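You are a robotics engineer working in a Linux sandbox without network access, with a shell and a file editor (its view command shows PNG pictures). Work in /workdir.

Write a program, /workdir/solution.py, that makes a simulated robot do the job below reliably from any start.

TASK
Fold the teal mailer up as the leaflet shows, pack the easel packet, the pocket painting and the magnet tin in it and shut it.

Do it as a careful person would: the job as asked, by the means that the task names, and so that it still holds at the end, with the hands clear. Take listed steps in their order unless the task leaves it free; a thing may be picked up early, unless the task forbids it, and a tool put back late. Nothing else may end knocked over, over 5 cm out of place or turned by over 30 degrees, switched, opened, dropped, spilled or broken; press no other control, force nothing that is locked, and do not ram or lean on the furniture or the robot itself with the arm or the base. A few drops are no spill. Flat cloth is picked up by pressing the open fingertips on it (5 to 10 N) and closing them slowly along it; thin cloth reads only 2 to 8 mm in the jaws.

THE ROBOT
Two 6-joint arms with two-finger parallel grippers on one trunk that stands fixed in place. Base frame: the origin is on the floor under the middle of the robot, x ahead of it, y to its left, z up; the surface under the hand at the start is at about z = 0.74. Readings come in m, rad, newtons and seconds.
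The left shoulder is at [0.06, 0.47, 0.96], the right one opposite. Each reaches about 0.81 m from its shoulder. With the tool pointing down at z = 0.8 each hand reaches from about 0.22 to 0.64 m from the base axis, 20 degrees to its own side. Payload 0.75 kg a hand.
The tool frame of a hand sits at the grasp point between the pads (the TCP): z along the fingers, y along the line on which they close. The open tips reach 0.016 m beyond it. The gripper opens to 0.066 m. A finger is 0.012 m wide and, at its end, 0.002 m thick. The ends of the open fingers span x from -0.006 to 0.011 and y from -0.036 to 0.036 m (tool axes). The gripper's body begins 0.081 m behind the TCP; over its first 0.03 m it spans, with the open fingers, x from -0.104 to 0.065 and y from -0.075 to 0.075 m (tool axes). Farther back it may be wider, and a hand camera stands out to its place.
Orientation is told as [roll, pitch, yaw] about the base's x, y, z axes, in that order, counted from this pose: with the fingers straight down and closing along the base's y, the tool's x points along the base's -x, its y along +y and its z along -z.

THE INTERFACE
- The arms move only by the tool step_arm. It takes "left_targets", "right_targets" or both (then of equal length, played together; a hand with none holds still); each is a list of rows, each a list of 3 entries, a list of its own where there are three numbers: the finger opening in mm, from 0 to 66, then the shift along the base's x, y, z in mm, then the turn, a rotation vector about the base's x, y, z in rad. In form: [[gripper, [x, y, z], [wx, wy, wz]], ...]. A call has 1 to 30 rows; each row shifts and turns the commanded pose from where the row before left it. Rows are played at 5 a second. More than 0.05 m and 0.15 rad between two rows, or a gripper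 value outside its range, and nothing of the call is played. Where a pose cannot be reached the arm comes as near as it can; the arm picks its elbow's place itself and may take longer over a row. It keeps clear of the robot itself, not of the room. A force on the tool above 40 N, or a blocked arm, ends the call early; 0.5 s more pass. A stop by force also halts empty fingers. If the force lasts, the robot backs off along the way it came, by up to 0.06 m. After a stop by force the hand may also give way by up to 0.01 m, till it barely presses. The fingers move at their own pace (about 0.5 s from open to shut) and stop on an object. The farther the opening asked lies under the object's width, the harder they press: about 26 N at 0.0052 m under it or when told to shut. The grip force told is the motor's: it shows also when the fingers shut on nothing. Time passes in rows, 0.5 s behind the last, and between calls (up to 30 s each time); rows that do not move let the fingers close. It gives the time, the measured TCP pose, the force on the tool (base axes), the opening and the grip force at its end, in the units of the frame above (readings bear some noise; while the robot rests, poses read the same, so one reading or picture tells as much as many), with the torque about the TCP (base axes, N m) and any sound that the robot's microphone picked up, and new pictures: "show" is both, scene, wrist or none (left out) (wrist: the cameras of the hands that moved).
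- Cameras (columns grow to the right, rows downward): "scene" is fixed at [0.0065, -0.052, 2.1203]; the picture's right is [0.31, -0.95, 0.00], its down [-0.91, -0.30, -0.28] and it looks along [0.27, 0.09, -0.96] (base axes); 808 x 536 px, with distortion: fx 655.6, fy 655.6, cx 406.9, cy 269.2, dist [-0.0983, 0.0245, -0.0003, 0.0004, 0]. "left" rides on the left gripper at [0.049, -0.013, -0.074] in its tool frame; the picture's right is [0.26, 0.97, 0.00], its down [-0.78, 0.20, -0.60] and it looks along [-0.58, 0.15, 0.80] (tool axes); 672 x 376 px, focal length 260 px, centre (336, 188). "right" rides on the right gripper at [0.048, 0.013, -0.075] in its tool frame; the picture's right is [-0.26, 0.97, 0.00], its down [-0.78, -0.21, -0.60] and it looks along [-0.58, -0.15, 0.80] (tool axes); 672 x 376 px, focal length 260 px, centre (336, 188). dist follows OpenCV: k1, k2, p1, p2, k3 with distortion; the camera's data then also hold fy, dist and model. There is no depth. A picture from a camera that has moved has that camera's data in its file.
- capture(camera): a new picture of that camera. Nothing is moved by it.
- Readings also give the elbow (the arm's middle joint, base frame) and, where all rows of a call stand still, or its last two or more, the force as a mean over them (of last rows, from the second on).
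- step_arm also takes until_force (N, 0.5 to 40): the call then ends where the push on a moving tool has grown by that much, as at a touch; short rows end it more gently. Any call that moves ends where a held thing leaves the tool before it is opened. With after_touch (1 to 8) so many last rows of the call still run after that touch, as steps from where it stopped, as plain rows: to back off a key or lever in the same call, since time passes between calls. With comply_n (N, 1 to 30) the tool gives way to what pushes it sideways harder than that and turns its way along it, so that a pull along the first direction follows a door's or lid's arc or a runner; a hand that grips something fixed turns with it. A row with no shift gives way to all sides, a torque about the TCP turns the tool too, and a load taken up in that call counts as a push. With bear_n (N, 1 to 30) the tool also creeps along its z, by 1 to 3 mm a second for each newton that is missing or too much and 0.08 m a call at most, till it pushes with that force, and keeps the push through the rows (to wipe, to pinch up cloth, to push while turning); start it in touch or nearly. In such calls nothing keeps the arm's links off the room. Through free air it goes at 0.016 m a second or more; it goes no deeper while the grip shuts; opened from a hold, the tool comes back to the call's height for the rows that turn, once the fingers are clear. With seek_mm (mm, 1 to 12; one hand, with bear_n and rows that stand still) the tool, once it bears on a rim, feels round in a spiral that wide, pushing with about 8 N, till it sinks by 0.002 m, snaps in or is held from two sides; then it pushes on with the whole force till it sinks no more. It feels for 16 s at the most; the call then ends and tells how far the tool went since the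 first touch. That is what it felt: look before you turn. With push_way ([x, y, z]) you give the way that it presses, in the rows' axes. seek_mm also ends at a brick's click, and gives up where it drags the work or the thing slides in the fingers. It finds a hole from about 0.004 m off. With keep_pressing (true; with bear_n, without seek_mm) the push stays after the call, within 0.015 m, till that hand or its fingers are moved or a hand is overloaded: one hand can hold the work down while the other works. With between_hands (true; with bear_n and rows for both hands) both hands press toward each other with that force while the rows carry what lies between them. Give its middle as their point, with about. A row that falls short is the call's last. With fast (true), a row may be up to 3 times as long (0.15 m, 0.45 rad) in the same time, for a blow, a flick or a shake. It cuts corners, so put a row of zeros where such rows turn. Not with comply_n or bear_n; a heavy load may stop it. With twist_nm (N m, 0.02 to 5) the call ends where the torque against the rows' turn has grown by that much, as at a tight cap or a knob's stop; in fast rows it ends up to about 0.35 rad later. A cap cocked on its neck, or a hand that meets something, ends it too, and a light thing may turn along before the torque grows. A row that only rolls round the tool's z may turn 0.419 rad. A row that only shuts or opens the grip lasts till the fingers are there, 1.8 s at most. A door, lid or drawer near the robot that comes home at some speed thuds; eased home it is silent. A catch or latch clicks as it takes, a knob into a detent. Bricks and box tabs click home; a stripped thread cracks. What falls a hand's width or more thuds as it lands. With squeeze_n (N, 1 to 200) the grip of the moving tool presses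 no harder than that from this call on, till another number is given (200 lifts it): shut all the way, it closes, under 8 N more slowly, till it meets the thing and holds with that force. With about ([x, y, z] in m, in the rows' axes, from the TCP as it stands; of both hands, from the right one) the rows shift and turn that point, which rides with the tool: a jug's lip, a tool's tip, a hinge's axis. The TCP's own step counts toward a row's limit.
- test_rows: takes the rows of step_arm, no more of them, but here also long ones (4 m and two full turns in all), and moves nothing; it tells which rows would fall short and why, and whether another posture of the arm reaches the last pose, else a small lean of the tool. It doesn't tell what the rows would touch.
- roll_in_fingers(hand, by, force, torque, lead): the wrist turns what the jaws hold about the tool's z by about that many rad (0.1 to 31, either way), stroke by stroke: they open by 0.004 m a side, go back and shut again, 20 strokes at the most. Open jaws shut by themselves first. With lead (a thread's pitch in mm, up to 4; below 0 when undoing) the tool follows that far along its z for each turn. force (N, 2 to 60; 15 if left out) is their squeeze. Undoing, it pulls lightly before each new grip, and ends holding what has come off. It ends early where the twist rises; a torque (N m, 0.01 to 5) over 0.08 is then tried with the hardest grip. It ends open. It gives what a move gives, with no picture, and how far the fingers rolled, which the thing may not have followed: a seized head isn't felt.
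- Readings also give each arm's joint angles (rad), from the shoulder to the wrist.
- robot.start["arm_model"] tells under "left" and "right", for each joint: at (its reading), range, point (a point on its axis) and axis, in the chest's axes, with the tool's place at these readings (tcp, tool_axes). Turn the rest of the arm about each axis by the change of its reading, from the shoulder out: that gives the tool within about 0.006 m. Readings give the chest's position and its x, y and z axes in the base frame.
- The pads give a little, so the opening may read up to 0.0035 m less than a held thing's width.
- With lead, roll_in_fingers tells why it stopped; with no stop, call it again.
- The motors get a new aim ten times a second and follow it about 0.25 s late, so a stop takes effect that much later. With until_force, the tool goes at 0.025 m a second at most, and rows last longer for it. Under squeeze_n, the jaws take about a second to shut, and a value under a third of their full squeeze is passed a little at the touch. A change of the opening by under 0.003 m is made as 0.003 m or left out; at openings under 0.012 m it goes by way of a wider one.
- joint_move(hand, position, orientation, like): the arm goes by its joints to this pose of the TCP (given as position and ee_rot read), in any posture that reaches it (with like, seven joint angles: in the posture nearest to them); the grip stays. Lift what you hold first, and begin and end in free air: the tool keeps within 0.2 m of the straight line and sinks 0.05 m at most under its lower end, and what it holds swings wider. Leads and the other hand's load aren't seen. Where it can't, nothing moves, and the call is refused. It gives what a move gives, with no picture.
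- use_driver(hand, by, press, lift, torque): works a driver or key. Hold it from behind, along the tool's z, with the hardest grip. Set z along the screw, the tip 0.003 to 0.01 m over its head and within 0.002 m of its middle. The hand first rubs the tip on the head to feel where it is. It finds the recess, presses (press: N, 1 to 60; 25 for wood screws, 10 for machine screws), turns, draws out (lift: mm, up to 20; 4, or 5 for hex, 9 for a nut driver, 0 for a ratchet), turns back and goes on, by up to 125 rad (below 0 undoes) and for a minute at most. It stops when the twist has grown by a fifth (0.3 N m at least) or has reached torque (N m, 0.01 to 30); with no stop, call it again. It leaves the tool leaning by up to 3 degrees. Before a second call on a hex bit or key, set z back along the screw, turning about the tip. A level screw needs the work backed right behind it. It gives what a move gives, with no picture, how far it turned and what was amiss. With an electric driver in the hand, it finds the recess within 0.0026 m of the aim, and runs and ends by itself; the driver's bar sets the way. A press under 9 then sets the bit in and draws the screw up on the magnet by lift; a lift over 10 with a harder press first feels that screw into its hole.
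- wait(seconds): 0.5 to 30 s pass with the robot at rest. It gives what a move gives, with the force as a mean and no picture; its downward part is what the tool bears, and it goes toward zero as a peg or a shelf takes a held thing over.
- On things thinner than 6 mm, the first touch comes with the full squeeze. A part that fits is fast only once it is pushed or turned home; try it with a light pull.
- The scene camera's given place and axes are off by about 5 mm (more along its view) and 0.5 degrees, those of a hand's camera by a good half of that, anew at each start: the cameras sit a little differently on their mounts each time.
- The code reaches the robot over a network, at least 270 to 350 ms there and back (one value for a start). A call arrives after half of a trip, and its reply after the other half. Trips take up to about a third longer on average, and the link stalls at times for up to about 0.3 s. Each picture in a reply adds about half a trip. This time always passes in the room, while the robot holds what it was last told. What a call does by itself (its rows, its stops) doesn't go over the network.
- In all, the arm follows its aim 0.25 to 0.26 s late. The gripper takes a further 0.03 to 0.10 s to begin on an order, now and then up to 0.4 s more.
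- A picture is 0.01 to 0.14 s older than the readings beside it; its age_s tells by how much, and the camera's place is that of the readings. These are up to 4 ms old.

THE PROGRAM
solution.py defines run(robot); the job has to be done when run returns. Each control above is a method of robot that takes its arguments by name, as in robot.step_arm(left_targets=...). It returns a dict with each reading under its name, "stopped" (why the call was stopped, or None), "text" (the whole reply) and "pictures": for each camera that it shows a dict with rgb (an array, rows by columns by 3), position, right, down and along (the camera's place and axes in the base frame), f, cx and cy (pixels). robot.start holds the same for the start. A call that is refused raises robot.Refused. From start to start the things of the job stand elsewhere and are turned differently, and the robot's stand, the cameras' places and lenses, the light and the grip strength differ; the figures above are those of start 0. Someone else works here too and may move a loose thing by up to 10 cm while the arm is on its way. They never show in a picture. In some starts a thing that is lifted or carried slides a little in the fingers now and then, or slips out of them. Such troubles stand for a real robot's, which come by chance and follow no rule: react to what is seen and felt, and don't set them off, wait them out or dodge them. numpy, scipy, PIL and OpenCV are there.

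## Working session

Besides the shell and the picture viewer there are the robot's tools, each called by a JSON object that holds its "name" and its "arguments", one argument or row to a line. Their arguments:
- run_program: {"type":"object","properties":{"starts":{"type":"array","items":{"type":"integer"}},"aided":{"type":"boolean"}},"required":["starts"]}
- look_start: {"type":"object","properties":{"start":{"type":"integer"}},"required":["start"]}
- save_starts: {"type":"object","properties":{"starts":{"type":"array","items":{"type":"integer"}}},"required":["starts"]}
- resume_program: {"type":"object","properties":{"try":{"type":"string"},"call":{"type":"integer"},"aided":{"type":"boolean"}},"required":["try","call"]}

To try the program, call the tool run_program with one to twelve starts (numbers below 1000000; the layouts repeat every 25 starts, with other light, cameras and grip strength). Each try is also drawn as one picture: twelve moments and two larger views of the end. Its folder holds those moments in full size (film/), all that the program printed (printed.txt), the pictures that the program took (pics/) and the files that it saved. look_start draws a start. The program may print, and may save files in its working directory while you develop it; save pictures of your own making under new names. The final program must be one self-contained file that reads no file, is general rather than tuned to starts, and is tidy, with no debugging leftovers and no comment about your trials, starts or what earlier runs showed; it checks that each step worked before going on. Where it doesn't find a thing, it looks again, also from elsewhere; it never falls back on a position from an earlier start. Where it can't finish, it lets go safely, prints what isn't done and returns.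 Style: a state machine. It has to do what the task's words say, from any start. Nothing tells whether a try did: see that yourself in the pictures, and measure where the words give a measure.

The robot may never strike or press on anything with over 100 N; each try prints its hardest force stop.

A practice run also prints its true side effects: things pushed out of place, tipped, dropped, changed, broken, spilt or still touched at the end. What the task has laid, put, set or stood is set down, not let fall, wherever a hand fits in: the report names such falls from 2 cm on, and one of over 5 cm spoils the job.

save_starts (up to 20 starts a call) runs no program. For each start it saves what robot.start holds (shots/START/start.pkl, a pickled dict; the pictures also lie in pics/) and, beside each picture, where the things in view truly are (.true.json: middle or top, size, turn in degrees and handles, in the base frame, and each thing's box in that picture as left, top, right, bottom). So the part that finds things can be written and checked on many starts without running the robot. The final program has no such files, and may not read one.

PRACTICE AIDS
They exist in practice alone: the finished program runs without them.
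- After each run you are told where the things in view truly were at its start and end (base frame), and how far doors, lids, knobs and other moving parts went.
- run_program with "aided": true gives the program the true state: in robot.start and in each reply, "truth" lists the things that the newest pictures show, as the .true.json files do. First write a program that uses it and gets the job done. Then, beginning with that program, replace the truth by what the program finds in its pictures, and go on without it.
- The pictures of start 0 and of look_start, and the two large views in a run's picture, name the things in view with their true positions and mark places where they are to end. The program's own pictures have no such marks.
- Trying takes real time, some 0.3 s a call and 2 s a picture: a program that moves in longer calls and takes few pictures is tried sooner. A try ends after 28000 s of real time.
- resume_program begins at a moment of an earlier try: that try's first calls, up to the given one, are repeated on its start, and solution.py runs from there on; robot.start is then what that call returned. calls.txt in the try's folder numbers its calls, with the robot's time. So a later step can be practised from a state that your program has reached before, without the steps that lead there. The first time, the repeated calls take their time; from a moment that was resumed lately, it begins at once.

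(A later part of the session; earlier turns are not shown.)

View /workdir/v/a.png

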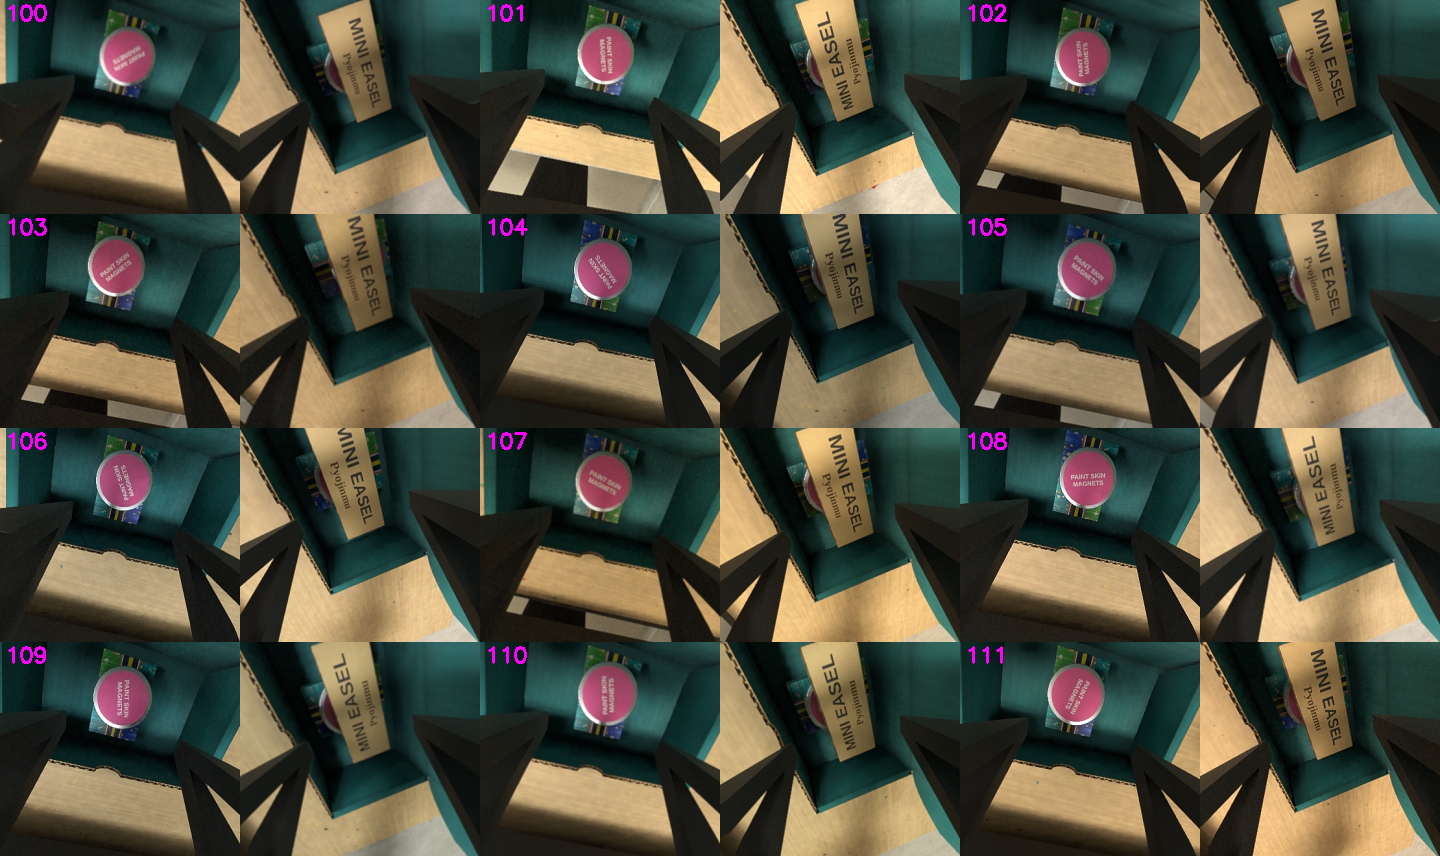

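```bash
cd /workdir && cmp solution.py /tmp/solution_075.py && echo same
```

```text
same
```

{"name": "run_program", "arguments": {
  "starts": [112,113,114,115,116,117,118,119,120,121,123,124]
}}

```text
start 112: the program ran to its end; ended at 1347 s after 475 calls; force stops 0; side effects: none; picture: runs/076_start112/film.png
truly, at the start (base frame, m): teal mailer middle [0.336, -0.09, 0.75], turned -89.0 degrees; easel packet middle [0.495, -0.293, 0.757], turned 173.0 degrees; teal mailer inside top [0.34, -0.09, 0.752], turned -89.0 degrees; pocket painting middle [0.376, 0.207, 0.757], turned 61.0 degrees; magnet tin middle [0.503, 0.088, 0.757], turned -89.0 degrees; teal mailer right outer wall middle [0.338, -0.213, 0.75], turned to 0.0 degrees (shut 90.0, open 0.0); teal mailer right front ear middle [0.251, -0.2, 0.75], turned to -0.0 degrees (shut 90.0, open 0.0); teal mailer right wall top middle [0.338, -0.251, 0.75], turned to -0.0 degrees (shut 90.0, open 0.0); teal mailer front wall middle [0.248, -0.091, 0.75], turned to 0.0 degrees (shut 90.0, open 0.0); teal mailer right back ear middle [0.425, -0.197, 0.75], turned to 0.0 degrees (shut 90.0, open 0.0); teal mailer right inner wall middle [0.339, -0.288, 0.75], turned to -0.0 degrees (shut 90.0, open 0.0); teal mailer left inner wall middle [0.334, 0.108, 0.75], turned to -0.0 degrees (shut 90.0, open 0.0); teal mailer left wall top middle [0.334, 0.071, 0.75], turned to -0.0 degrees (shut 90.0, open 0.0); teal mailer back wall middle [0.425, -0.089, 0.75], turned to -0.0 degrees (shut 90.0, open 0.0); teal mailer left front ear middle [0.248, 0.018, 0.75], turned to -0.0 degrees (shut 90.0, open 0.0); packing board middle [0.416, -0.089, 0.744], turned -89.0 degrees
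truly, at the end (base frame, m): teal mailer left wall top middle [0.362, 0.078, 0.82], turned to 87.4 degrees (shut 90.0, open 0.0); teal mailer right wall top middle [0.381, -0.091, 0.82], turned to 86.5 degrees (shut 90.0, open 0.0); teal mailer left outer wall middle [0.362, 0.081, 0.785], turned to 89.6 degrees (shut 90.0, open 0.0); teal mailer right outer wall middle [0.381, -0.095, 0.785], turned to 89.6 degrees (shut 90.0, open 0.0); teal mailer left lid wing middle [0.365, 0.068, 0.792], turned to 93.8 degrees (shut 90.0, open 0.0); teal mailer right lid wing middle [0.382, -0.082, 0.792], turned to 92.6 degrees (shut 90.0, open 0.0); teal mailer left inner wall middle [0.362, 0.074, 0.786], turned to 91.9 degrees (shut 90.0, open 0.0); teal mailer right inner wall middle [0.38, -0.088, 0.786], turned to 92.9 degrees (shut 90.0, open 0.0); teal mailer lid middle [0.372, -0.007, 0.817], turned to 91.5 degrees (shut 90.0, open 0.0); teal mailer front wall middle [0.317, -0.013, 0.785], turned to 89.3 degrees (shut 90.0, open 0.0); teal mailer tuck flap middle [0.32, -0.012, 0.784], turned to 88.2 degrees (shut 90.0, open 0.0); packing board middle [0.417, -0.089, 0.744], turned -89.0 degrees; teal mailer back wall middle [0.424, -0.001, 0.785], turned to 91.1 degrees (shut 90.0, open 0.0)
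truly, parts that move: teal mailer right outer wall turns from 90 (shut) to 0 (open) degrees: 0 at the start, 0 to 90.7 on the way, 89.6 at the end; teal mailer right front ear turns from 90 (shut) to 0 (open) degrees: -0 at the start, -18.8 to 165.1 on the way, 89.5 at the end; teal mailer right wall top turns from 90 (shut) to 0 (open) degrees: -0 at the start, -0 to 96.7 on the way, 86.5 at the end; teal mailer front wall turns from 90 (shut) to 0 (open) degrees: 0 at the start, 0 to 143.4 on the way, 89.3 at the end; teal mailer right back ear turns from 90 (shut) to 0 (open) degrees: 0 at the start, 0 to 157.2 on the way, 89.5 at the end; teal mailer right inner wall turns from 90 (shut) to 0 (open) degrees: -0 at the start, -0 to 106.6 on the way, 92.9 at the end; teal mailer left inner wall turns from 90 (shut) to 0 (open) degrees: -0 at the start, -0 to 104 on the way, 91.9 at the end; teal mailer left wall top turns from 90 (shut) to 0 (open) degrees: -0 at the start, -0 to 97.8 on the way, 87.4 at the end
Trouble in the step 'make room for the work': the magnet tin has moved.
The mailer is folded, packed and shut.

start 113: the program ran to its end; ended at 1200 s after 447 calls; force stops 0; side effects: none; picture: runs/076_start113/film.png
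truly, at the start (base frame, m): teal mailer middle [0.327, -0.079, 0.75], turned -89.0 degrees; easel packet middle [0.475, -0.365, 0.757], turned 144.0 degrees; teal mailer inside top [0.331, -0.079, 0.752], turned -89.0 degrees; pocket painting middle [0.417, 0.222, 0.757], turned -47.0 degrees; magnet tin middle [0.544, 0.204, 0.757], turned 26.0 degrees; teal mailer left wall top middle [0.326, 0.082, 0.75], turned to -0.0 degrees (shut 90.0, open 0.0); teal mailer left front ear middle [0.239, 0.029, 0.75], turned to -0.0 degrees (shut 90.0, open 0.0); teal mailer left inner wall middle [0.326, 0.119, 0.75], turned to -0.0 degrees (shut 90.0, open 0.0); teal mailer left outer wall middle [0.326, 0.044, 0.75], turned to 0.0 degrees (shut 90.0, open 0.0); teal mailer front wall middle [0.239, -0.079, 0.75], turned to 0.0 degrees (shut 90.0, open 0.0); teal mailer right front ear middle [0.241, -0.188, 0.75], turned to -0.0 degrees (shut 90.0, open 0.0); teal mailer left back ear middle [0.414, 0.031, 0.75], turned to 0.0 degrees (shut 90.0, open 0.0); teal mailer right outer wall middle [0.329, -0.202, 0.75], turned to 0.0 degrees (shut 90.0, open 0.0); teal mailer right wall top middle [0.329, -0.24, 0.75], turned to -0.0 degrees (shut 90.0, open 0.0); teal mailer right inner wall middle [0.329, -0.277, 0.75], turned to -0.0 degrees (shut 90.0, open 0.0); teal mailer back wall middle [0.416, -0.078, 0.75], turned to -0.0 degrees (shut 90.0, open 0.0)
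truly, at the end (base frame, m): teal mailer left wall top middle [0.358, 0.071, 0.819], turned to 93.7 degrees (shut 90.0, open 0.0); teal mailer right wall top middle [0.38, -0.098, 0.82], turned to 86.5 degrees (shut 90.0, open 0.0); teal mailer left outer wall middle [0.358, 0.074, 0.785], turned to 89.6 degrees (shut 90.0, open 0.0); teal mailer left lid wing middle [0.361, 0.061, 0.792], turned to 93.9 degrees (shut 90.0, open 0.0); teal mailer right outer wall middle [0.38, -0.102, 0.785], turned to 89.6 degrees (shut 90.0, open 0.0); teal mailer right lid wing middle [0.38, -0.089, 0.792], turned to 92.4 degrees (shut 90.0, open 0.0); teal mailer left inner wall middle [0.359, 0.067, 0.785], turned to 85.7 degrees (shut 90.0, open 0.0); teal mailer right inner wall middle [0.379, -0.095, 0.786], turned to 92.9 degrees (shut 90.0, open 0.0); teal mailer lid middle [0.369, -0.014, 0.817], turned to 91.5 degrees (shut 90.0, open 0.0); teal mailer front wall middle [0.315, -0.021, 0.785], turned to 89.3 degrees (shut 90.0, open 0.0); teal mailer tuck flap middle [0.318, -0.02, 0.784], turned to 88.1 degrees (shut 90.0, open 0.0); packing board middle [0.409, -0.079, 0.744], turned -90.0 degrees; teal mailer back wall middle [0.422, -0.007, 0.785], turned to 91.0 degrees (shut 90.0, open 0.0)
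truly, parts that move: teal mailer left wall top turns from 90 (shut) to 0 (open) degrees: -0 at the start, -0 to 99.3 on the way, 93.7 at the end; teal mailer left front ear turns from 90 (shut) to 0 (open) degrees: -0 at the start, -26.6 to 167.3 on the way, 89.5 at the end; teal mailer left inner wall turns from 90 (shut) to 0 (open) degrees: -0 at the start, -0.1 to 107.6 on the way, 85.7 at the end; teal mailer left outer wall turns from 90 (shut) to 0 (open) degrees: 0 at the start, 0 to 90.5 on the way, 89.6 at the end; teal mailer front wall turns from 90 (shut) to 0 (open) degrees: 0 at the start, 0 to 146.2 on the way, 89.3 at the end; teal mailer right front ear turns from 90 (shut) to 0 (open) degrees: -0 at the start, -26.6 to 164.8 on the way, 89.5 at the end; teal mailer left back ear turns from 90 (shut) to 0 (open) degrees: 0 at the start, 0 to 157.4 on the way, 89.5 at the end; teal mailer right outer wall turns from 90 (shut) to 0 (open) degrees: 0 at the start, 0 to 90.5 on the way, 89.6 at the end
Trouble in the step 'pack the pocket painting, the magnet tin and the easel packet': the magnet tin has moved.
The mailer is folded, packed and shut.

start 114: the program ran to its end; ended at 1174 s after 445 calls; force stops 0; side effects: none; picture: runs/076_start114/film.png
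truly, at the start (base frame, m): teal mailer middle [0.282, -0.012, 0.75], turned -90.0 degrees; easel packet middle [0.404, -0.325, 0.757], turned 177.0 degrees; teal mailer inside top [0.286, -0.012, 0.752], turned -90.0 degrees; pocket painting middle [0.411, 0.347, 0.757], turned -84.0 degrees; magnet tin middle [0.494, 0.286, 0.757], turned -73.0 degrees; teal mailer left back ear middle [0.369, 0.097, 0.75], turned to 0.0 degrees (shut 90.0, open 0.0); teal mailer left inner wall middle [0.282, 0.186, 0.75], turned to -0.0 degrees (shut 90.0, open 0.0); teal mailer left wall top middle [0.282, 0.149, 0.75], turned to -0.0 degrees (shut 90.0, open 0.0); teal mailer left outer wall middle [0.282, 0.111, 0.75], turned to 0.0 degrees (shut 90.0, open 0.0); teal mailer right back ear middle [0.369, -0.121, 0.75], turned to 0.0 degrees (shut 90.0, open 0.0); teal mailer left lid wing middle [0.457, 0.091, 0.75], turned to 0.0 degrees (shut 90.0, open 0.0); teal mailer right outer wall middle [0.282, -0.135, 0.75], turned to 0.0 degrees (shut 90.0, open 0.0); teal mailer right wall top middle [0.282, -0.173, 0.75], turned to -0.0 degrees (shut 90.0, open 0.0); teal mailer right inner wall middle [0.282, -0.21, 0.75], turned to -0.0 degrees (shut 90.0, open 0.0); teal mailer back wall middle [0.371, -0.012, 0.75], turned to -0.0 degrees (shut 90.0, open 0.0); packing board middle [0.362, -0.012, 0.744], turned -90.0 degrees
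truly, at the end (base frame, m): teal mailer left wall top middle [0.36, 0.077, 0.819], turned to 90.8 degrees (shut 90.0, open 0.0); teal mailer right wall top middle [0.367, -0.094, 0.819], turned to 92.2 degrees (shut 90.0, open 0.0); teal mailer left outer wall middle [0.359, 0.08, 0.785], turned to 89.6 degrees (shut 90.0, open 0.0); teal mailer left lid wing middle [0.362, 0.068, 0.792], turned to 91.6 degrees (shut 90.0, open 0.0); teal mailer right lid wing middle [0.369, -0.085, 0.792], turned to 90.1 degrees (shut 90.0, open 0.0); teal mailer right outer wall middle [0.367, -0.097, 0.785], turned to 89.6 degrees (shut 90.0, open 0.0); teal mailer left inner wall middle [0.36, 0.073, 0.785], turned to 88.6 degrees (shut 90.0, open 0.0); teal mailer right inner wall middle [0.367, -0.09, 0.785], turned to 87.2 degrees (shut 90.0, open 0.0); teal mailer lid middle [0.364, -0.009, 0.817], turned to 91.5 degrees (shut 90.0, open 0.0); teal mailer front wall middle [0.309, -0.011, 0.785], turned to 89.3 degrees (shut 90.0, open 0.0); teal mailer tuck flap middle [0.312, -0.011, 0.784], turned to 88.2 degrees (shut 90.0, open 0.0); teal mailer back wall middle [0.417, -0.006, 0.785], turned to 91.1 degrees (shut 90.0, open 0.0); packing board middle [0.364, -0.013, 0.744], turned -90.0 degrees
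truly, parts that move: teal mailer left back ear turns from 90 (shut) to 0 (open) degrees: 0 at the start, 0 to 156.1 on the way, 89.5 at the end; teal mailer left inner wall turns from 90 (shut) to 0 (open) degrees: -0 at the start, -0 to 109 on the way, 88.6 at the end; teal mailer left wall top turns from 90 (shut) to 0 (open) degrees: -0 at the start, -0 to 98.1 on the way, 90.8 at the end; teal mailer left outer wall turns from 90 (shut) to 0 (open) degrees: 0 at the start, 0 to 90.5 on the way, 89.6 at the end; teal mailer right back ear turns from 90 (shut) to 0 (open) degrees: 0 at the start, 0 to 157.5 on the way, 89.5 at the end; teal mailer left lid wing turns from 90 (shut) to 0 (open) degrees: 0 at the start, 0 to 157.6 on the way, 91.6 at the end; teal mailer right outer wall turns from 90 (shut) to 0 (open) degrees: 0 at the start, 0 to 90.6 on the way, 89.6 at the end; teal mailer right wall top turns from 90 (shut) to 0 (open) degrees: -0 at the start, -0 to 97.9 on the way, 92.2 at the end
The mailer is folded, packed and shut.

start 115: the program ran to its end; ended at 1233 s after 467 calls; force stops 0; side effects: none; picture: runs/076_start115/film.png
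truly, at the start (base frame, m): teal mailer middle [0.278, -0.061, 0.75], turned -90.0 degrees; easel packet middle [0.389, -0.432, 0.757], turned 23.0 degrees; teal mailer inside top [0.282, -0.061, 0.752], turned -90.0 degrees; pocket painting middle [0.387, 0.179, 0.757], turned 14.0 degrees; magnet tin middle [0.35, 0.297, 0.757], turned -52.0 degrees; teal mailer right back ear middle [0.364, -0.17, 0.75], turned to 0.0 degrees (shut 90.0, open 0.0); teal mailer left back ear middle [0.366, 0.047, 0.75], turned to 0.0 degrees (shut 90.0, open 0.0); teal mailer left outer wall middle [0.279, 0.062, 0.75], turned to 0.0 degrees (shut 90.0, open 0.0); teal mailer left wall top middle [0.279, 0.1, 0.75], turned to -0.0 degrees (shut 90.0, open 0.0); teal mailer right lid wing middle [0.452, -0.165, 0.75], turned to 0.0 degrees (shut 90.0, open 0.0); teal mailer left inner wall middle [0.279, 0.137, 0.75], turned to -0.0 degrees (shut 90.0, open 0.0); teal mailer right outer wall middle [0.277, -0.184, 0.75], turned to 0.0 degrees (shut 90.0, open 0.0); teal mailer right wall top middle [0.276, -0.222, 0.75], turned to -0.0 degrees (shut 90.0, open 0.0); teal mailer left lid wing middle [0.454, 0.04, 0.75], turned to 0.0 degrees (shut 90.0, open 0.0); teal mailer back wall middle [0.366, -0.062, 0.75], turned to -0.0 degrees (shut 90.0, open 0.0); teal mailer right inner wall middle [0.276, -0.259, 0.75], turned to -0.0 degrees (shut 90.0, open 0.0)
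truly, at the end (base frame, m): teal mailer right wall top middle [0.372, -0.091, 0.82], turned to 86.9 degrees (shut 90.0, open 0.0); teal mailer left wall top middle [0.356, 0.079, 0.82], turned to 84.7 degrees (shut 90.0, open 0.0); teal mailer right outer wall middle [0.373, -0.094, 0.785], turned to 89.6 degrees (shut 90.0, open 0.0); teal mailer right lid wing middle [0.373, -0.081, 0.792], turned to 94.3 degrees (shut 90.0, open 0.0); teal mailer right inner wall middle [0.372, -0.087, 0.786], turned to 92.5 degrees (shut 90.0, open 0.0); teal mailer left outer wall middle [0.355, 0.082, 0.785], turned to 89.6 degrees (shut 90.0, open 0.0); teal mailer left lid wing middle [0.358, 0.07, 0.792], turned to 91.3 degrees (shut 90.0, open 0.0); teal mailer left inner wall middle [0.356, 0.075, 0.786], turned to 94.7 degrees (shut 90.0, open 0.0); teal mailer lid middle [0.364, -0.006, 0.817], turned to 91.4 degrees (shut 90.0, open 0.0); teal mailer front wall middle [0.31, -0.012, 0.785], turned to 89.3 degrees (shut 90.0, open 0.0); teal mailer tuck flap middle [0.313, -0.011, 0.784], turned to 88.2 degrees (shut 90.0, open 0.0); packing board middle [0.359, -0.063, 0.744], turned -91.0 degrees; teal mailer back wall middle [0.417, -0.001, 0.785], turned to 91.1 degrees (shut 90.0, open 0.0); mailer leaflet middle [0.724, -0.044, 0.873], turned -89.0 degrees
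truly, parts that move: teal mailer right back ear turns from 90 (shut) to 0 (open) degrees: 0 at the start, 0 to 158.2 on the way, 89.5 at the end; teal mailer left back ear turns from 90 (shut) to 0 (open) degrees: 0 at the start, 0 to 155.2 on the way, 89.5 at the end; teal mailer left outer wall turns from 90 (shut) to 0 (open) degrees: 0 at the start, 0 to 90.5 on the way, 89.6 at the end; teal mailer left wall top turns from 90 (shut) to 0 (open) degrees: -0 at the start, -0 to 98 on the way, 84.7 at the end; teal mailer right lid wing turns from 90 (shut) to 0 (open) degrees: 0 at the start, 0 to 162.1 on the way, 94.3 at the end; teal mailer left inner wall turns from 90 (shut) to 0 (open) degrees: -0 at the start, -0 to 105.3 on the way, 94.7 at the end; teal mailer right outer wall turns from 90 (shut) to 0 (open) degrees: 0 at the start, 0 to 90.9 on the way, 89.6 at the end; teal mailer right wall top turns from 90 (shut) to 0 (open) degrees: -0 at the start, -0.1 to 97.8 on the way, 86.9 at the end
The mailer is folded, packed and shut.

start 116: the program ran to its end; ended at 1227 s after 454 calls; force stops 0; side effects: none; picture: runs/076_start116/film.png
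truly, at the start (base frame, m): teal mailer middle [0.329, 0.124, 0.75], turned -90.0 degrees; easel packet middle [0.388, -0.222, 0.757], turned 141.0 degrees; teal mailer inside top [0.333, 0.124, 0.752], turned -90.0 degrees; pocket painting middle [0.501, 0.473, 0.757], turned -174.0 degrees; magnet tin middle [0.516, 0.315, 0.757], turned -138.0 degrees; teal mailer right outer wall middle [0.329, 0.001, 0.75], turned to 0.0 degrees (shut 90.0, open 0.0); teal mailer right wall top middle [0.329, -0.036, 0.75], turned to -0.0 degrees (shut 90.0, open 0.0); teal mailer right back ear middle [0.416, 0.016, 0.75], turned to 0.0 degrees (shut 90.0, open 0.0); teal mailer right inner wall middle [0.329, -0.074, 0.75], turned to -0.0 degrees (shut 90.0, open 0.0); teal mailer right front ear middle [0.242, 0.015, 0.75], turned to -0.0 degrees (shut 90.0, open 0.0); teal mailer back wall middle [0.418, 0.124, 0.75], turned to -0.0 degrees (shut 90.0, open 0.0); packing board middle [0.409, 0.124, 0.744], turned -90.0 degrees; teal mailer front wall middle [0.241, 0.124, 0.75], turned to 0.0 degrees (shut 90.0, open 0.0); teal mailer right lid wing middle [0.504, 0.022, 0.75], turned to 0.0 degrees (shut 90.0, open 0.0); teal mailer left inner wall middle [0.329, 0.322, 0.75], turned to -0.0 degrees (shut 90.0, open 0.0); teal mailer lid middle [0.504, 0.124, 0.75], turned to -0.0 degrees (shut 90.0, open 0.0)
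truly, at the end (base frame, m): teal mailer left wall top middle [0.353, 0.061, 0.819], turned to 90.5 degrees (shut 90.0, open 0.0); teal mailer right wall top middle [0.368, -0.109, 0.82], turned to 85.4 degrees (shut 90.0, open 0.0); teal mailer left outer wall middle [0.353, 0.064, 0.785], turned to 89.6 degrees (shut 90.0, open 0.0); teal mailer left lid wing middle [0.355, 0.052, 0.792], turned to 91.5 degrees (shut 90.0, open 0.0); teal mailer right outer wall middle [0.368, -0.112, 0.785], turned to 89.6 degrees (shut 90.0, open 0.0); teal mailer right lid wing middle [0.369, -0.099, 0.792], turned to 92.4 degrees (shut 90.0, open 0.0); teal mailer left inner wall middle [0.353, 0.057, 0.786], turned to 88.9 degrees (shut 90.0, open 0.0); teal mailer right inner wall middle [0.368, -0.105, 0.786], turned to 94.0 degrees (shut 90.0, open 0.0); teal mailer lid middle [0.361, -0.024, 0.817], turned to 91.5 degrees (shut 90.0, open 0.0); teal mailer front wall middle [0.306, -0.029, 0.785], turned to 89.3 degrees (shut 90.0, open 0.0); teal mailer tuck flap middle [0.309, -0.028, 0.784], turned to 88.1 degrees (shut 90.0, open 0.0); packing board middle [0.41, 0.124, 0.744], turned -90.0 degrees; teal mailer back wall middle [0.414, -0.019, 0.785], turned to 91.0 degrees (shut 90.0, open 0.0)
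truly, parts that move: teal mailer right outer wall turns from 90 (shut) to 0 (open) degrees: 0 at the start, 0 to 90.4 on the way, 89.6 at the end; teal mailer right wall top turns from 90 (shut) to 0 (open) degrees: -0 at the start, -0.4 to 98.1 on the way, 85.4 at the end; teal mailer right back ear turns from 90 (shut) to 0 (open) degrees: 0 at the start, 0 to 157.1 on the way, 89.5 at the end; teal mailer right inner wall turns from 90 (shut) to 0 (open) degrees: -0 at the start, -0 to 104.5 on the way, 94 at the end; teal mailer right front ear turns from 90 (shut) to 0 (open) degrees: -0 at the start, -28.1 to 163.8 on the way, 89.5 at the end; teal mailer back wall turns from 90 (shut) to 0 (open) degrees: -0 at the start, -0 to 91.1 on the way, 91 at the end; teal mailer front wall turns from 90 (shut) to 0 (open) degrees: 0 at the start, 0 to 147.3 on the way, 89.3 at the end; teal mailer right lid wing turns from 90 (shut) to 0 (open) degrees: 0 at the start, 0 to 158.9 on the way, 92.4 at the end
The mailer is folded, packed and shut.

start 117: the program ran to its end; ended at 1157 s after 434 calls; force stops 0; side effects: none; picture: runs/076_start117/film.png
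truly, at the start (base frame, m): teal mailer middle [0.38, 0.126, 0.75], turned -88.0 degrees; easel packet middle [0.431, -0.226, 0.757], turned -136.0 degrees; teal mailer inside top [0.384, 0.126, 0.752], turned -88.0 degrees; pocket painting middle [0.559, 0.343, 0.757], turned 85.0 degrees; magnet tin middle [0.576, 0.463, 0.757], turned -72.0 degrees; teal mailer right wall top middle [0.385, -0.035, 0.75], turned to -0.0 degrees (shut 90.0, open 0.0); teal mailer right outer wall middle [0.384, 0.003, 0.75], turned to -0.0 degrees (shut 90.0, open 0.0); teal mailer right inner wall middle [0.386, -0.072, 0.75], turned to 0.0 degrees (shut 90.0, open 0.0); teal mailer right front ear middle [0.297, 0.015, 0.75], turned to -0.0 degrees (shut 90.0, open 0.0); teal mailer right back ear middle [0.471, 0.019, 0.75], turned to 0.0 degrees (shut 90.0, open 0.0); teal mailer front wall middle [0.292, 0.123, 0.75], turned to 0.0 degrees (shut 90.0, open 0.0); teal mailer back wall middle [0.469, 0.128, 0.75], turned to -0.0 degrees (shut 90.0, open 0.0); packing board middle [0.46, 0.128, 0.744], turned -88.0 degrees; teal mailer right lid wing middle [0.558, 0.028, 0.75], turned to 0.0 degrees (shut 90.0, open 0.0); teal mailer left front ear middle [0.29, 0.232, 0.75], turned to -0.0 degrees (shut 90.0, open 0.0); teal mailer left outer wall middle [0.377, 0.249, 0.75], turned to -0.0 degrees (shut 90.0, open 0.0)
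truly, at the end (base frame, m): teal mailer right wall top middle [0.377, -0.107, 0.82], turned to 88.2 degrees (shut 90.0, open 0.0); teal mailer left wall top middle [0.363, 0.062, 0.819], turned to 91.5 degrees (shut 90.0, open 0.0); teal mailer right outer wall middle [0.377, -0.111, 0.785], turned to 89.6 degrees (shut 90.0, open 0.0); teal mailer right lid wing middle [0.378, -0.098, 0.792], turned to 92.9 degrees (shut 90.0, open 0.0); teal mailer left outer wall middle [0.363, 0.066, 0.785], turned to 89.6 degrees (shut 90.0, open 0.0); teal mailer left lid wing middle [0.366, 0.054, 0.792], turned to 91.4 degrees (shut 90.0, open 0.0); teal mailer right inner wall middle [0.376, -0.104, 0.786], turned to 91.2 degrees (shut 90.0, open 0.0); teal mailer left inner wall middle [0.363, 0.059, 0.785], turned to 88.0 degrees (shut 90.0, open 0.0); teal mailer lid middle [0.37, -0.022, 0.817], turned to 91.5 degrees (shut 90.0, open 0.0); teal mailer front wall middle [0.316, -0.027, 0.785], turned to 89.3 degrees (shut 90.0, open 0.0); teal mailer back wall middle [0.423, -0.018, 0.785], turned to 91.0 degrees (shut 90.0, open 0.0); packing board middle [0.461, 0.127, 0.744], turned -88.0 degrees
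truly, parts that move: teal mailer right wall top turns from 90 (shut) to 0 (open) degrees: -0 at the start, -0.2 to 98.7 on the way, 88.2 at the end; teal mailer right outer wall turns from 90 (shut) to 0 (open) degrees: -0 at the start, -0 to 90.5 on the way, 89.6 at the end; teal mailer right inner wall turns from 90 (shut) to 0 (open) degrees: 0 at the start, 0 to 110.1 on the way, 91.2 at the end; teal mailer right front ear turns from 90 (shut) to 0 (open) degrees: -0 at the start, -23.4 to 165.5 on the way, 89.5 at the end; teal mailer right back ear turns from 90 (shut) to 0 (open) degrees: 0 at the start, 0 to 155.8 on the way, 89.5 at the end; teal mailer front wall turns from 90 (shut) to 0 (open) degrees: 0 at the start, 0 to 145.1 on the way, 89.3 at the end; teal mailer back wall turns from 90 (shut) to 0 (open) degrees: -0 at the start, -0.1 to 91.1 on the way, 91 at the end; teal mailer right lid wing turns from 90 (shut) to 0 (open) degrees: 0 at the start, 0 to 159.7 on the way, 92.9 at the end
The mailer is folded, packed and shut.

start 118: the program ran to its end; ended at 1165 s after 433 calls; force stops 0; side effects: none; picture: runs/076_start118/film.png
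truly, at the start (base frame, m): teal mailer middle [0.333, 0.124, 0.75], turned -91.0 degrees; easel packet middle [0.365, -0.226, 0.757], turned 85.0 degrees; teal mailer inside top [0.337, 0.124, 0.752], turned -91.0 degrees; pocket painting middle [0.424, 0.435, 0.757], turned 103.0 degrees; magnet tin middle [0.527, 0.445, 0.757], turned 87.0 degrees; teal mailer right front ear middle [0.244, 0.017, 0.75], turned to -0.0 degrees (shut 90.0, open 0.0); teal mailer right outer wall middle [0.331, 0.001, 0.75], turned to 0.0 degrees (shut 90.0, open 0.0); teal mailer right wall top middle [0.33, -0.037, 0.75], turned to -0.0 degrees (shut 90.0, open 0.0); teal mailer right inner wall middle [0.33, -0.074, 0.75], turned to -0.0 degrees (shut 90.0, open 0.0); teal mailer front wall middle [0.245, 0.126, 0.75], turned to 0.0 degrees (shut 90.0, open 0.0); teal mailer right back ear middle [0.418, 0.014, 0.75], turned to 0.0 degrees (shut 90.0, open 0.0); teal mailer back wall middle [0.422, 0.122, 0.75], turned to -0.0 degrees (shut 90.0, open 0.0); teal mailer left inner wall middle [0.337, 0.322, 0.75], turned to -0.0 degrees (shut 90.0, open 0.0); packing board middle [0.413, 0.123, 0.744], turned -91.0 degrees; teal mailer left wall top middle [0.336, 0.285, 0.75], turned to -0.0 degrees (shut 90.0, open 0.0); teal mailer left front ear middle [0.248, 0.234, 0.75], turned to -0.0 degrees (shut 90.0, open 0.0)
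truly, at the end (base frame, m): teal mailer left wall top middle [0.36, 0.076, 0.82], turned to 85.8 degrees (shut 90.0, open 0.0); teal mailer right wall top middle [0.375, -0.094, 0.82], turned to 88.5 degrees (shut 90.0, open 0.0); teal mailer left outer wall middle [0.359, 0.079, 0.785], turned to 89.6 degrees (shut 90.0, open 0.0); teal mailer left lid wing middle [0.362, 0.067, 0.792], turned to 91.9 degrees (shut 90.0, open 0.0); teal mailer left inner wall middle [0.36, 0.072, 0.786], turned to 93.6 degrees (shut 90.0, open 0.0); teal mailer right outer wall middle [0.375, -0.097, 0.785], turned to 89.6 degrees (shut 90.0, open 0.0); teal mailer right lid wing middle [0.376, -0.085, 0.792], turned to 92.3 degrees (shut 90.0, open 0.0); teal mailer right inner wall middle [0.375, -0.09, 0.786], turned to 90.9 degrees (shut 90.0, open 0.0); teal mailer lid middle [0.368, -0.009, 0.817], turned to 91.5 degrees (shut 90.0, open 0.0); teal mailer front wall middle [0.313, -0.014, 0.785], turned to 89.3 degrees (shut 90.0, open 0.0); teal mailer tuck flap middle [0.316, -0.014, 0.784], turned to 88.2 degrees (shut 90.0, open 0.0); packing board middle [0.415, 0.122, 0.744], turned -91.0 degrees; teal mailer back wall middle [0.421, -0.004, 0.785], turned to 91.1 degrees (shut 90.0, open 0.0)
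truly, parts that move: teal mailer right front ear turns from 90 (shut) to 0 (open) degrees: -0 at the start, -25.7 to 163.6 on the way, 89.5 at the end; teal mailer right outer wall turns from 90 (shut) to 0 (open) degrees: 0 at the start, 0 to 90.6 on the way, 89.6 at the end; teal mailer right wall top turns from 90 (shut) to 0 (open) degrees: -0 at the start, -0.1 to 98 on the way, 88.5 at the end; teal mailer right inner wall turns from 90 (shut) to 0 (open) degrees: -0 at the start, -0 to 110 on the way, 90.9 at the end; teal mailer front wall turns from 90 (shut) to 0 (open) degrees: 0 at the start, 0 to 145.9 on the way, 89.3 at the end; teal mailer right back ear turns from 90 (shut) to 0 (open) degrees: 0 at the start, 0 to 155.9 on the way, 89.5 at the end; teal mailer back wall turns from 90 (shut) to 0 (open) degrees: -0 at the start, -0.1 to 91.1 on the way, 91.1 at the end; teal mailer left inner wall turns from 90 (shut) to 0 (open) degrees: -0 at the start, -0 to 109.9 on the way, 93.6 at the end
The mailer is folded, packed and shut.

start 119: the program ran to its end; ended at 1377 s after 505 calls; force stops 0; side effects: none; picture: runs/076_start119/film.png
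truly, at the start (base frame, m): teal mailer middle [0.327, -0.049, 0.75], turned -90.0 degrees; easel packet middle [0.466, -0.267, 0.757], turned -116.0 degrees; teal mailer inside top [0.331, -0.049, 0.752], turned -90.0 degrees; pocket painting middle [0.393, 0.288, 0.757], turned -45.0 degrees; magnet tin middle [0.482, 0.271, 0.757], turned -4.0 degrees; teal mailer left inner wall middle [0.328, 0.149, 0.75], turned to -0.0 degrees (shut 90.0, open 0.0); teal mailer left wall top middle [0.328, 0.112, 0.75], turned to -0.0 degrees (shut 90.0, open 0.0); teal mailer left back ear middle [0.415, 0.06, 0.75], turned to 0.0 degrees (shut 90.0, open 0.0); teal mailer left outer wall middle [0.328, 0.074, 0.75], turned to 0.0 degrees (shut 90.0, open 0.0); teal mailer right outer wall middle [0.327, -0.172, 0.75], turned to 0.0 degrees (shut 90.0, open 0.0); teal mailer right wall top middle [0.327, -0.21, 0.75], turned to -0.0 degrees (shut 90.0, open 0.0); teal mailer left lid wing middle [0.503, 0.053, 0.75], turned to 0.0 degrees (shut 90.0, open 0.0); teal mailer right back ear middle [0.414, -0.158, 0.75], turned to 0.0 degrees (shut 90.0, open 0.0); teal mailer right front ear middle [0.24, -0.157, 0.75], turned to -0.0 degrees (shut 90.0, open 0.0); teal mailer right inner wall middle [0.326, -0.247, 0.75], turned to -0.0 degrees (shut 90.0, open 0.0); teal mailer back wall middle [0.416, -0.049, 0.75], turned to -0.0 degrees (shut 90.0, open 0.0)
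truly, at the end (base frame, m): teal mailer right wall top middle [0.38, -0.094, 0.82], turned to 87.5 degrees (shut 90.0, open 0.0); teal mailer left wall top middle [0.366, 0.076, 0.82], turned to 85.3 degrees (shut 90.0, open 0.0); teal mailer right outer wall middle [0.38, -0.097, 0.785], turned to 89.6 degrees (shut 90.0, open 0.0); teal mailer right lid wing middle [0.381, -0.085, 0.792], turned to 91.4 degrees (shut 90.0, open 0.0); teal mailer left outer wall middle [0.365, 0.08, 0.785], turned to 89.6 degrees (shut 90.0, open 0.0); teal mailer left lid wing middle [0.368, 0.067, 0.792], turned to 92.2 degrees (shut 90.0, open 0.0); teal mailer right inner wall middle [0.379, -0.09, 0.786], turned to 91.9 degrees (shut 90.0, open 0.0); teal mailer left inner wall middle [0.366, 0.072, 0.786], turned to 94.1 degrees (shut 90.0, open 0.0); teal mailer lid middle [0.373, -0.009, 0.817], turned to 91.4 degrees (shut 90.0, open 0.0); teal mailer front wall middle [0.318, -0.013, 0.785], turned to 89.3 degrees (shut 90.0, open 0.0); packing board middle [0.409, -0.05, 0.744], turned -90.0 degrees; teal mailer back wall middle [0.426, -0.004, 0.785], turned to 91.1 degrees (shut 90.0, open 0.0)
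truly, parts that move: teal mailer left inner wall turns from 90 (shut) to 0 (open) degrees: -0 at the start, -0 to 104.3 on the way, 94.1 at the end; teal mailer left wall top turns from 90 (shut) to 0 (open) degrees: -0 at the start, -0.1 to 98.2 on the way, 85.3 at the end; teal mailer left back ear turns from 90 (shut) to 0 (open) degrees: 0 at the start, 0 to 155.6 on the way, 89.5 at the end; teal mailer left outer wall turns from 90 (shut) to 0 (open) degrees: 0 at the start, 0 to 90.4 on the way, 89.6 at the end; teal mailer right outer wall turns from 90 (shut) to 0 (open) degrees: 0 at the start, 0 to 90.5 on the way, 89.6 at the end; teal mailer right wall top turns from 90 (shut) to 0 (open) degrees: -0 at the start, -0 to 97.9 on the way, 87.5 at the end; teal mailer left lid wing turns from 90 (shut) to 0 (open) degrees: 0 at the start, 0 to 158.6 on the way, 92.2 at the end; teal mailer right back ear turns from 90 (shut) to 0 (open) degrees: 0 at the start, 0 to 157.9 on the way, 89.5 at the end
Trouble in the step 'raise the front wall': the front wall did not lift.
The mailer is folded, packed and shut.

start 120: the program ran to its end; ended at 1341 s after 476 calls; force stops 0; side effects: none; picture: runs/076_start120/film.png
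truly, at the start (base frame, m): teal mailer middle [0.278, -0.093, 0.75], turned -91.0 degrees; easel packet middle [0.43, -0.305, 0.757], turned -86.0 degrees; teal mailer inside top [0.282, -0.093, 0.752], turned -91.0 degrees; pocket painting middle [0.436, 0.213, 0.757], turned -9.0 degrees; magnet tin middle [0.5, 0.12, 0.757], turned -119.0 degrees; teal mailer left inner wall middle [0.282, 0.105, 0.75], turned to -0.0 degrees (shut 90.0, open 0.0); teal mailer left wall top middle [0.282, 0.068, 0.75], turned to -0.0 degrees (shut 90.0, open 0.0); teal mailer left back ear middle [0.367, 0.014, 0.75], turned to 0.0 degrees (shut 90.0, open 0.0); teal mailer left outer wall middle [0.281, 0.03, 0.75], turned to 0.0 degrees (shut 90.0, open 0.0); teal mailer left lid wing middle [0.455, 0.006, 0.75], turned to 0.0 degrees (shut 90.0, open 0.0); teal mailer left front ear middle [0.193, 0.018, 0.75], turned to -0.0 degrees (shut 90.0, open 0.0); teal mailer back wall middle [0.367, -0.095, 0.75], turned to -0.0 degrees (shut 90.0, open 0.0); packing board middle [0.358, -0.094, 0.744], turned -91.0 degrees; teal mailer lid middle [0.453, -0.096, 0.75], turned to -0.0 degrees (shut 90.0, open 0.0); teal mailer front wall middle [0.19, -0.091, 0.75], turned to 0.0 degrees (shut 90.0, open 0.0); teal mailer right outer wall middle [0.275, -0.216, 0.75], turned to 0.0 degrees (shut 90.0, open 0.0)
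truly, at the end (base frame, m): teal mailer right wall top middle [0.387, -0.098, 0.82], turned to 85.8 degrees (shut 90.0, open 0.0); teal mailer left wall top middle [0.376, 0.072, 0.819], turned to 91.1 degrees (shut 90.0, open 0.0); teal mailer right outer wall middle [0.387, -0.102, 0.785], turned to 89.6 degrees (shut 90.0, open 0.0); teal mailer right lid wing middle [0.388, -0.089, 0.792], turned to 92.7 degrees (shut 90.0, open 0.0); teal mailer right inner wall middle [0.387, -0.095, 0.786], turned to 93.6 degrees (shut 90.0, open 0.0); teal mailer left outer wall middle [0.376, 0.075, 0.785], turned to 89.6 degrees (shut 90.0, open 0.0); teal mailer left lid wing middle [0.378, 0.062, 0.792], turned to 92.6 degrees (shut 90.0, open 0.0); teal mailer left inner wall middle [0.376, 0.068, 0.785], turned to 88.3 degrees (shut 90.0, open 0.0); teal mailer lid middle [0.382, -0.013, 0.817], turned to 91.5 degrees (shut 90.0, open 0.0); packing board middle [0.359, -0.094, 0.744], turned -91.0 degrees; teal mailer front wall middle [0.327, -0.017, 0.785], turned to 89.3 degrees (shut 90.0, open 0.0); teal mailer tuck flap middle [0.33, -0.017, 0.784], turned to 88.1 degrees (shut 90.0, open 0.0); teal mailer back wall middle [0.435, -0.01, 0.785], turned to 91.0 degrees (shut 90.0, open 0.0); mailer leaflet middle [0.726, -0.063, 0.873], turned -96.0 degrees
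truly, parts that move: teal mailer left inner wall turns from 90 (shut) to 0 (open) degrees: -0 at the start, -0 to 105.5 on the way, 88.3 at the end; teal mailer left wall top turns from 90 (shut) to 0 (open) degrees: -0 at the start, -0 to 98.4 on the way, 91.1 at the end; teal mailer left back ear turns from 90 (shut) to 0 (open) degrees: 0 at the start, 0 to 154.9 on the way, 89.5 at the end; teal mailer left outer wall turns from 90 (shut) to 0 (open) degrees: 0 at the start, 0 to 90.4 on the way, 89.6 at the end; teal mailer left lid wing turns from 90 (shut) to 0 (open) degrees: 0 at the start, -1.4 to 159.2 on the way, 92.6 at the end; teal mailer left front ear turns from 90 (shut) to 0 (open) degrees: -0 at the start, -22.3 to 165.6 on the way, 89.5 at the end; teal mailer back wall turns from 90 (shut) to 0 (open) degrees: -0 at the start, -0.1 to 91.1 on the way, 91 at the end; teal mailer lid turns from 90 (shut) to 0 (open) degrees: -0 at the start, -2.1 to 91.5 on the way, 91.5 at the end
Trouble in the step 'make room for the work': the pocket painting has moved.
The mailer is folded, packed and shut.

start 121: the program ran to its end; ended at 1240 s after 456 calls; force stops 0; side effects: none; picture: runs/076_start121/film.png
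truly, at the start (base frame, m): teal mailer middle [0.287, 0.128, 0.75], turned -90.0 degrees; easel packet middle [0.396, -0.192, 0.757], turned -176.0 degrees; teal mailer inside top [0.291, 0.128, 0.752], turned -90.0 degrees; pocket painting middle [0.319, 0.44, 0.757], turned 84.0 degrees; magnet tin middle [0.504, 0.391, 0.757], turned -64.0 degrees; teal mailer right outer wall middle [0.287, 0.005, 0.75], turned to 0.0 degrees (shut 90.0, open 0.0); teal mailer right wall top middle [0.287, -0.033, 0.75], turned to -0.0 degrees (shut 90.0, open 0.0); teal mailer right front ear middle [0.2, 0.02, 0.75], turned to -0.0 degrees (shut 90.0, open 0.0); teal mailer right back ear middle [0.374, 0.019, 0.75], turned to 0.0 degrees (shut 90.0, open 0.0); teal mailer right inner wall middle [0.286, -0.07, 0.75], turned to -0.0 degrees (shut 90.0, open 0.0); teal mailer front wall middle [0.199, 0.128, 0.75], turned to 0.0 degrees (shut 90.0, open 0.0); teal mailer back wall middle [0.376, 0.127, 0.75], turned to -0.0 degrees (shut 90.0, open 0.0); packing board middle [0.367, 0.128, 0.744], turned -90.0 degrees; teal mailer right lid wing middle [0.462, 0.024, 0.75], turned to 0.0 degrees (shut 90.0, open 0.0); teal mailer lid middle [0.463, 0.127, 0.75], turned to -0.0 degrees (shut 90.0, open 0.0); teal mailer left inner wall middle [0.289, 0.326, 0.75], turned to -0.0 degrees (shut 90.0, open 0.0)
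truly, at the end (base frame, m): teal mailer left wall top middle [0.363, 0.063, 0.82], turned to 85.6 degrees (shut 90.0, open 0.0); teal mailer right wall top middle [0.378, -0.107, 0.82], turned to 86.9 degrees (shut 90.0, open 0.0); teal mailer left outer wall middle [0.362, 0.067, 0.785], turned to 89.6 degrees (shut 90.0, open 0.0); teal mailer left lid wing middle [0.365, 0.053, 0.792], turned to 94.1 degrees (shut 90.0, open 0.0); teal mailer left inner wall middle [0.363, 0.059, 0.786], turned to 93.8 degrees (shut 90.0, open 0.0); teal mailer right outer wall middle [0.378, -0.11, 0.785], turned to 89.6 degrees (shut 90.0, open 0.0); teal mailer right lid wing middle [0.379, -0.099, 0.792], turned to 89.2 degrees (shut 90.0, open 0.0); teal mailer right inner wall middle [0.377, -0.103, 0.786], turned to 92.5 degrees (shut 90.0, open 0.0); teal mailer lid middle [0.37, -0.022, 0.817], turned to 91.5 degrees (shut 90.0, open 0.0); packing board middle [0.37, 0.127, 0.744], turned -90.0 degrees; teal mailer front wall middle [0.316, -0.026, 0.785], turned to 89.3 degrees (shut 90.0, open 0.0); teal mailer tuck flap middle [0.319, -0.026, 0.784], turned to 88.1 degrees (shut 90.0, open 0.0); teal mailer back wall middle [0.423, -0.017, 0.785], turned to 91.0 degrees (shut 90.0, open 0.0); mailer leaflet middle [0.712, 0.1, 0.873], turned -92.0 degrees
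truly, parts that move: teal mailer right outer wall turns from 90 (shut) to 0 (open) degrees: 0 at the start, 0 to 90.4 on the way, 89.6 at the end; teal mailer right wall top turns from 90 (shut) to 0 (open) degrees: -0 at the start, -0.1 to 97.7 on the way, 86.9 at the end; teal mailer right front ear turns from 90 (shut) to 0 (open) degrees: -0 at the start, -22.9 to 163.6 on the way, 89.5 at the end; teal mailer right back ear turns from 90 (shut) to 0 (open) degrees: 0 at the start, 0 to 153.5 on the way, 89.5 at the end; teal mailer right inner wall turns from 90 (shut) to 0 (open) degrees: -0 at the start, -0 to 108 on the way, 92.5 at the end; teal mailer front wall turns from 90 (shut) to 0 (open) degrees: 0 at the start, 0 to 144.9 on the way, 89.3 at the end; teal mailer back wall turns from 90 (shut) to 0 (open) degrees: -0 at the start, -0 to 91.1 on the way, 91 at the end; teal mailer right lid wing turns from 90 (shut) to 0 (open) degrees: 0 at the start, 0 to 153 on the way, 89.2 at the end
Trouble in the step 'pack the pocket painting, the magnet tin and the easel packet': the magnet tin has moved.
The mailer is folded, packed and shut.

start 123: the program ran to its end; ended at 1244 s after 452 calls; force stops 0; side effects: none; picture: runs/076_start123/film.png
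truly, at the start (base frame, m): teal mailer middle [0.331, -0.027, 0.75], turned -89.0 degrees; easel packet middle [0.471, -0.211, 0.757], turned 177.0 degrees; teal mailer inside top [0.335, -0.027, 0.752], turned -89.0 degrees; pocket painting middle [0.498, 0.194, 0.757], turned -139.0 degrees; magnet tin middle [0.348, 0.276, 0.757], turned 57.0 degrees; teal mailer left inner wall middle [0.329, 0.172, 0.75], turned to -0.0 degrees (shut 90.0, open 0.0); teal mailer front wall middle [0.243, -0.027, 0.75], turned to 0.0 degrees (shut 90.0, open 0.0); teal mailer right front ear middle [0.245, -0.136, 0.75], turned to -0.0 degrees (shut 90.0, open 0.0); teal mailer right outer wall middle [0.332, -0.15, 0.75], turned to 0.0 degrees (shut 90.0, open 0.0); teal mailer left wall top middle [0.33, 0.134, 0.75], turned to -0.0 degrees (shut 90.0, open 0.0); teal mailer right wall top middle [0.333, -0.187, 0.75], turned to -0.0 degrees (shut 90.0, open 0.0); teal mailer left outer wall middle [0.33, 0.096, 0.75], turned to 0.0 degrees (shut 90.0, open 0.0); teal mailer left back ear middle [0.417, 0.083, 0.75], turned to 0.0 degrees (shut 90.0, open 0.0); teal mailer back wall middle [0.42, -0.026, 0.75], turned to -0.0 degrees (shut 90.0, open 0.0); teal mailer right back ear middle [0.419, -0.135, 0.75], turned to 0.0 degrees (shut 90.0, open 0.0); teal mailer right inner wall middle [0.333, -0.225, 0.75], turned to -0.0 degrees (shut 90.0, open 0.0)
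truly, at the end (base frame, m): teal mailer right wall top middle [0.37, -0.094, 0.82], turned to 85.4 degrees (shut 90.0, open 0.0); teal mailer left wall top middle [0.355, 0.075, 0.819], turned to 93.5 degrees (shut 90.0, open 0.0); teal mailer right outer wall middle [0.371, -0.098, 0.785], turned to 89.6 degrees (shut 90.0, open 0.0); teal mailer right lid wing middle [0.371, -0.085, 0.792], turned to 92.4 degrees (shut 90.0, open 0.0); teal mailer left outer wall middle [0.355, 0.079, 0.785], turned to 89.6 degrees (shut 90.0, open 0.0); teal mailer right inner wall middle [0.37, -0.091, 0.786], turned to 94.0 degrees (shut 90.0, open 0.0); teal mailer left lid wing middle [0.358, 0.066, 0.792], turned to 92.1 degrees (shut 90.0, open 0.0); teal mailer left inner wall middle [0.355, 0.072, 0.785], turned to 85.9 degrees (shut 90.0, open 0.0); teal mailer lid middle [0.363, -0.01, 0.817], turned to 91.5 degrees (shut 90.0, open 0.0); teal mailer front wall middle [0.308, -0.014, 0.785], turned to 89.3 degrees (shut 90.0, open 0.0); teal mailer tuck flap middle [0.311, -0.014, 0.784], turned to 88.1 degrees (shut 90.0, open 0.0); teal mailer back wall middle [0.416, -0.005, 0.785], turned to 91.0 degrees (shut 90.0, open 0.0); packing board middle [0.413, -0.026, 0.744], turned -89.0 degrees
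truly, parts that move: teal mailer left inner wall turns from 90 (shut) to 0 (open) degrees: -0 at the start, -0.1 to 104.3 on the way, 85.9 at the end; teal mailer front wall turns from 90 (shut) to 0 (open) degrees: 0 at the start, 0 to 144.7 on the way, 89.3 at the end; teal mailer right front ear turns from 90 (shut) to 0 (open) degrees: -0 at the start, -22.5 to 167.7 on the way, 89.5 at the end; teal mailer right outer wall turns from 90 (shut) to 0 (open) degrees: 0 at the start, 0 to 90.5 on the way, 89.6 at the end; teal mailer left wall top turns from 90 (shut) to 0 (open) degrees: -0 at the start, -0 to 99.4 on the way, 93.5 at the end; teal mailer right wall top turns from 90 (shut) to 0 (open) degrees: -0 at the start, -0 to 98.3 on the way, 85.4 at the end; teal mailer left outer wall turns from 90 (shut) to 0 (open) degrees: 0 at the start, 0 to 90.5 on the way, 89.6 at the end; teal mailer left back ear turns from 90 (shut) to 0 (open) degrees: 0 at the start, 0 to 155.9 on the way, 89.5 at the end
The mailer is folded, packed and shut.

start 124: the program ran to its end; ended at 1188 s after 442 calls; force stops 0; side effects: none; picture: runs/076_start124/film.png
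truly, at the start (base frame, m): teal mailer middle [0.328, 0.115, 0.75], turned -89.0 degrees; easel packet middle [0.486, -0.14, 0.757], turned 136.0 degrees; teal mailer inside top [0.332, 0.115, 0.752], turned -89.0 degrees; pocket painting middle [0.54, 0.452, 0.757], turned -149.0 degrees; magnet tin middle [0.39, 0.446, 0.757], turned 73.0 degrees; teal mailer right outer wall middle [0.33, -0.008, 0.75], turned to 0.0 degrees (shut 90.0, open 0.0); teal mailer right wall top middle [0.331, -0.046, 0.75], turned to -0.0 degrees (shut 90.0, open 0.0); teal mailer right back ear middle [0.417, 0.007, 0.75], turned to 0.0 degrees (shut 90.0, open 0.0); teal mailer right inner wall middle [0.331, -0.083, 0.75], turned to -0.0 degrees (shut 90.0, open 0.0); teal mailer right front ear middle [0.243, 0.005, 0.75], turned to -0.0 degrees (shut 90.0, open 0.0); teal mailer back wall middle [0.417, 0.116, 0.75], turned to -0.0 degrees (shut 90.0, open 0.0); packing board middle [0.408, 0.116, 0.744], turned -89.0 degrees; teal mailer left inner wall middle [0.325, 0.313, 0.75], turned to -0.0 degrees (shut 90.0, open 0.0); teal mailer front wall middle [0.24, 0.113, 0.75], turned to 0.0 degrees (shut 90.0, open 0.0); teal mailer right lid wing middle [0.505, 0.015, 0.75], turned to 0.0 degrees (shut 90.0, open 0.0); teal mailer left wall top middle [0.325, 0.276, 0.75], turned to -0.0 degrees (shut 90.0, open 0.0)
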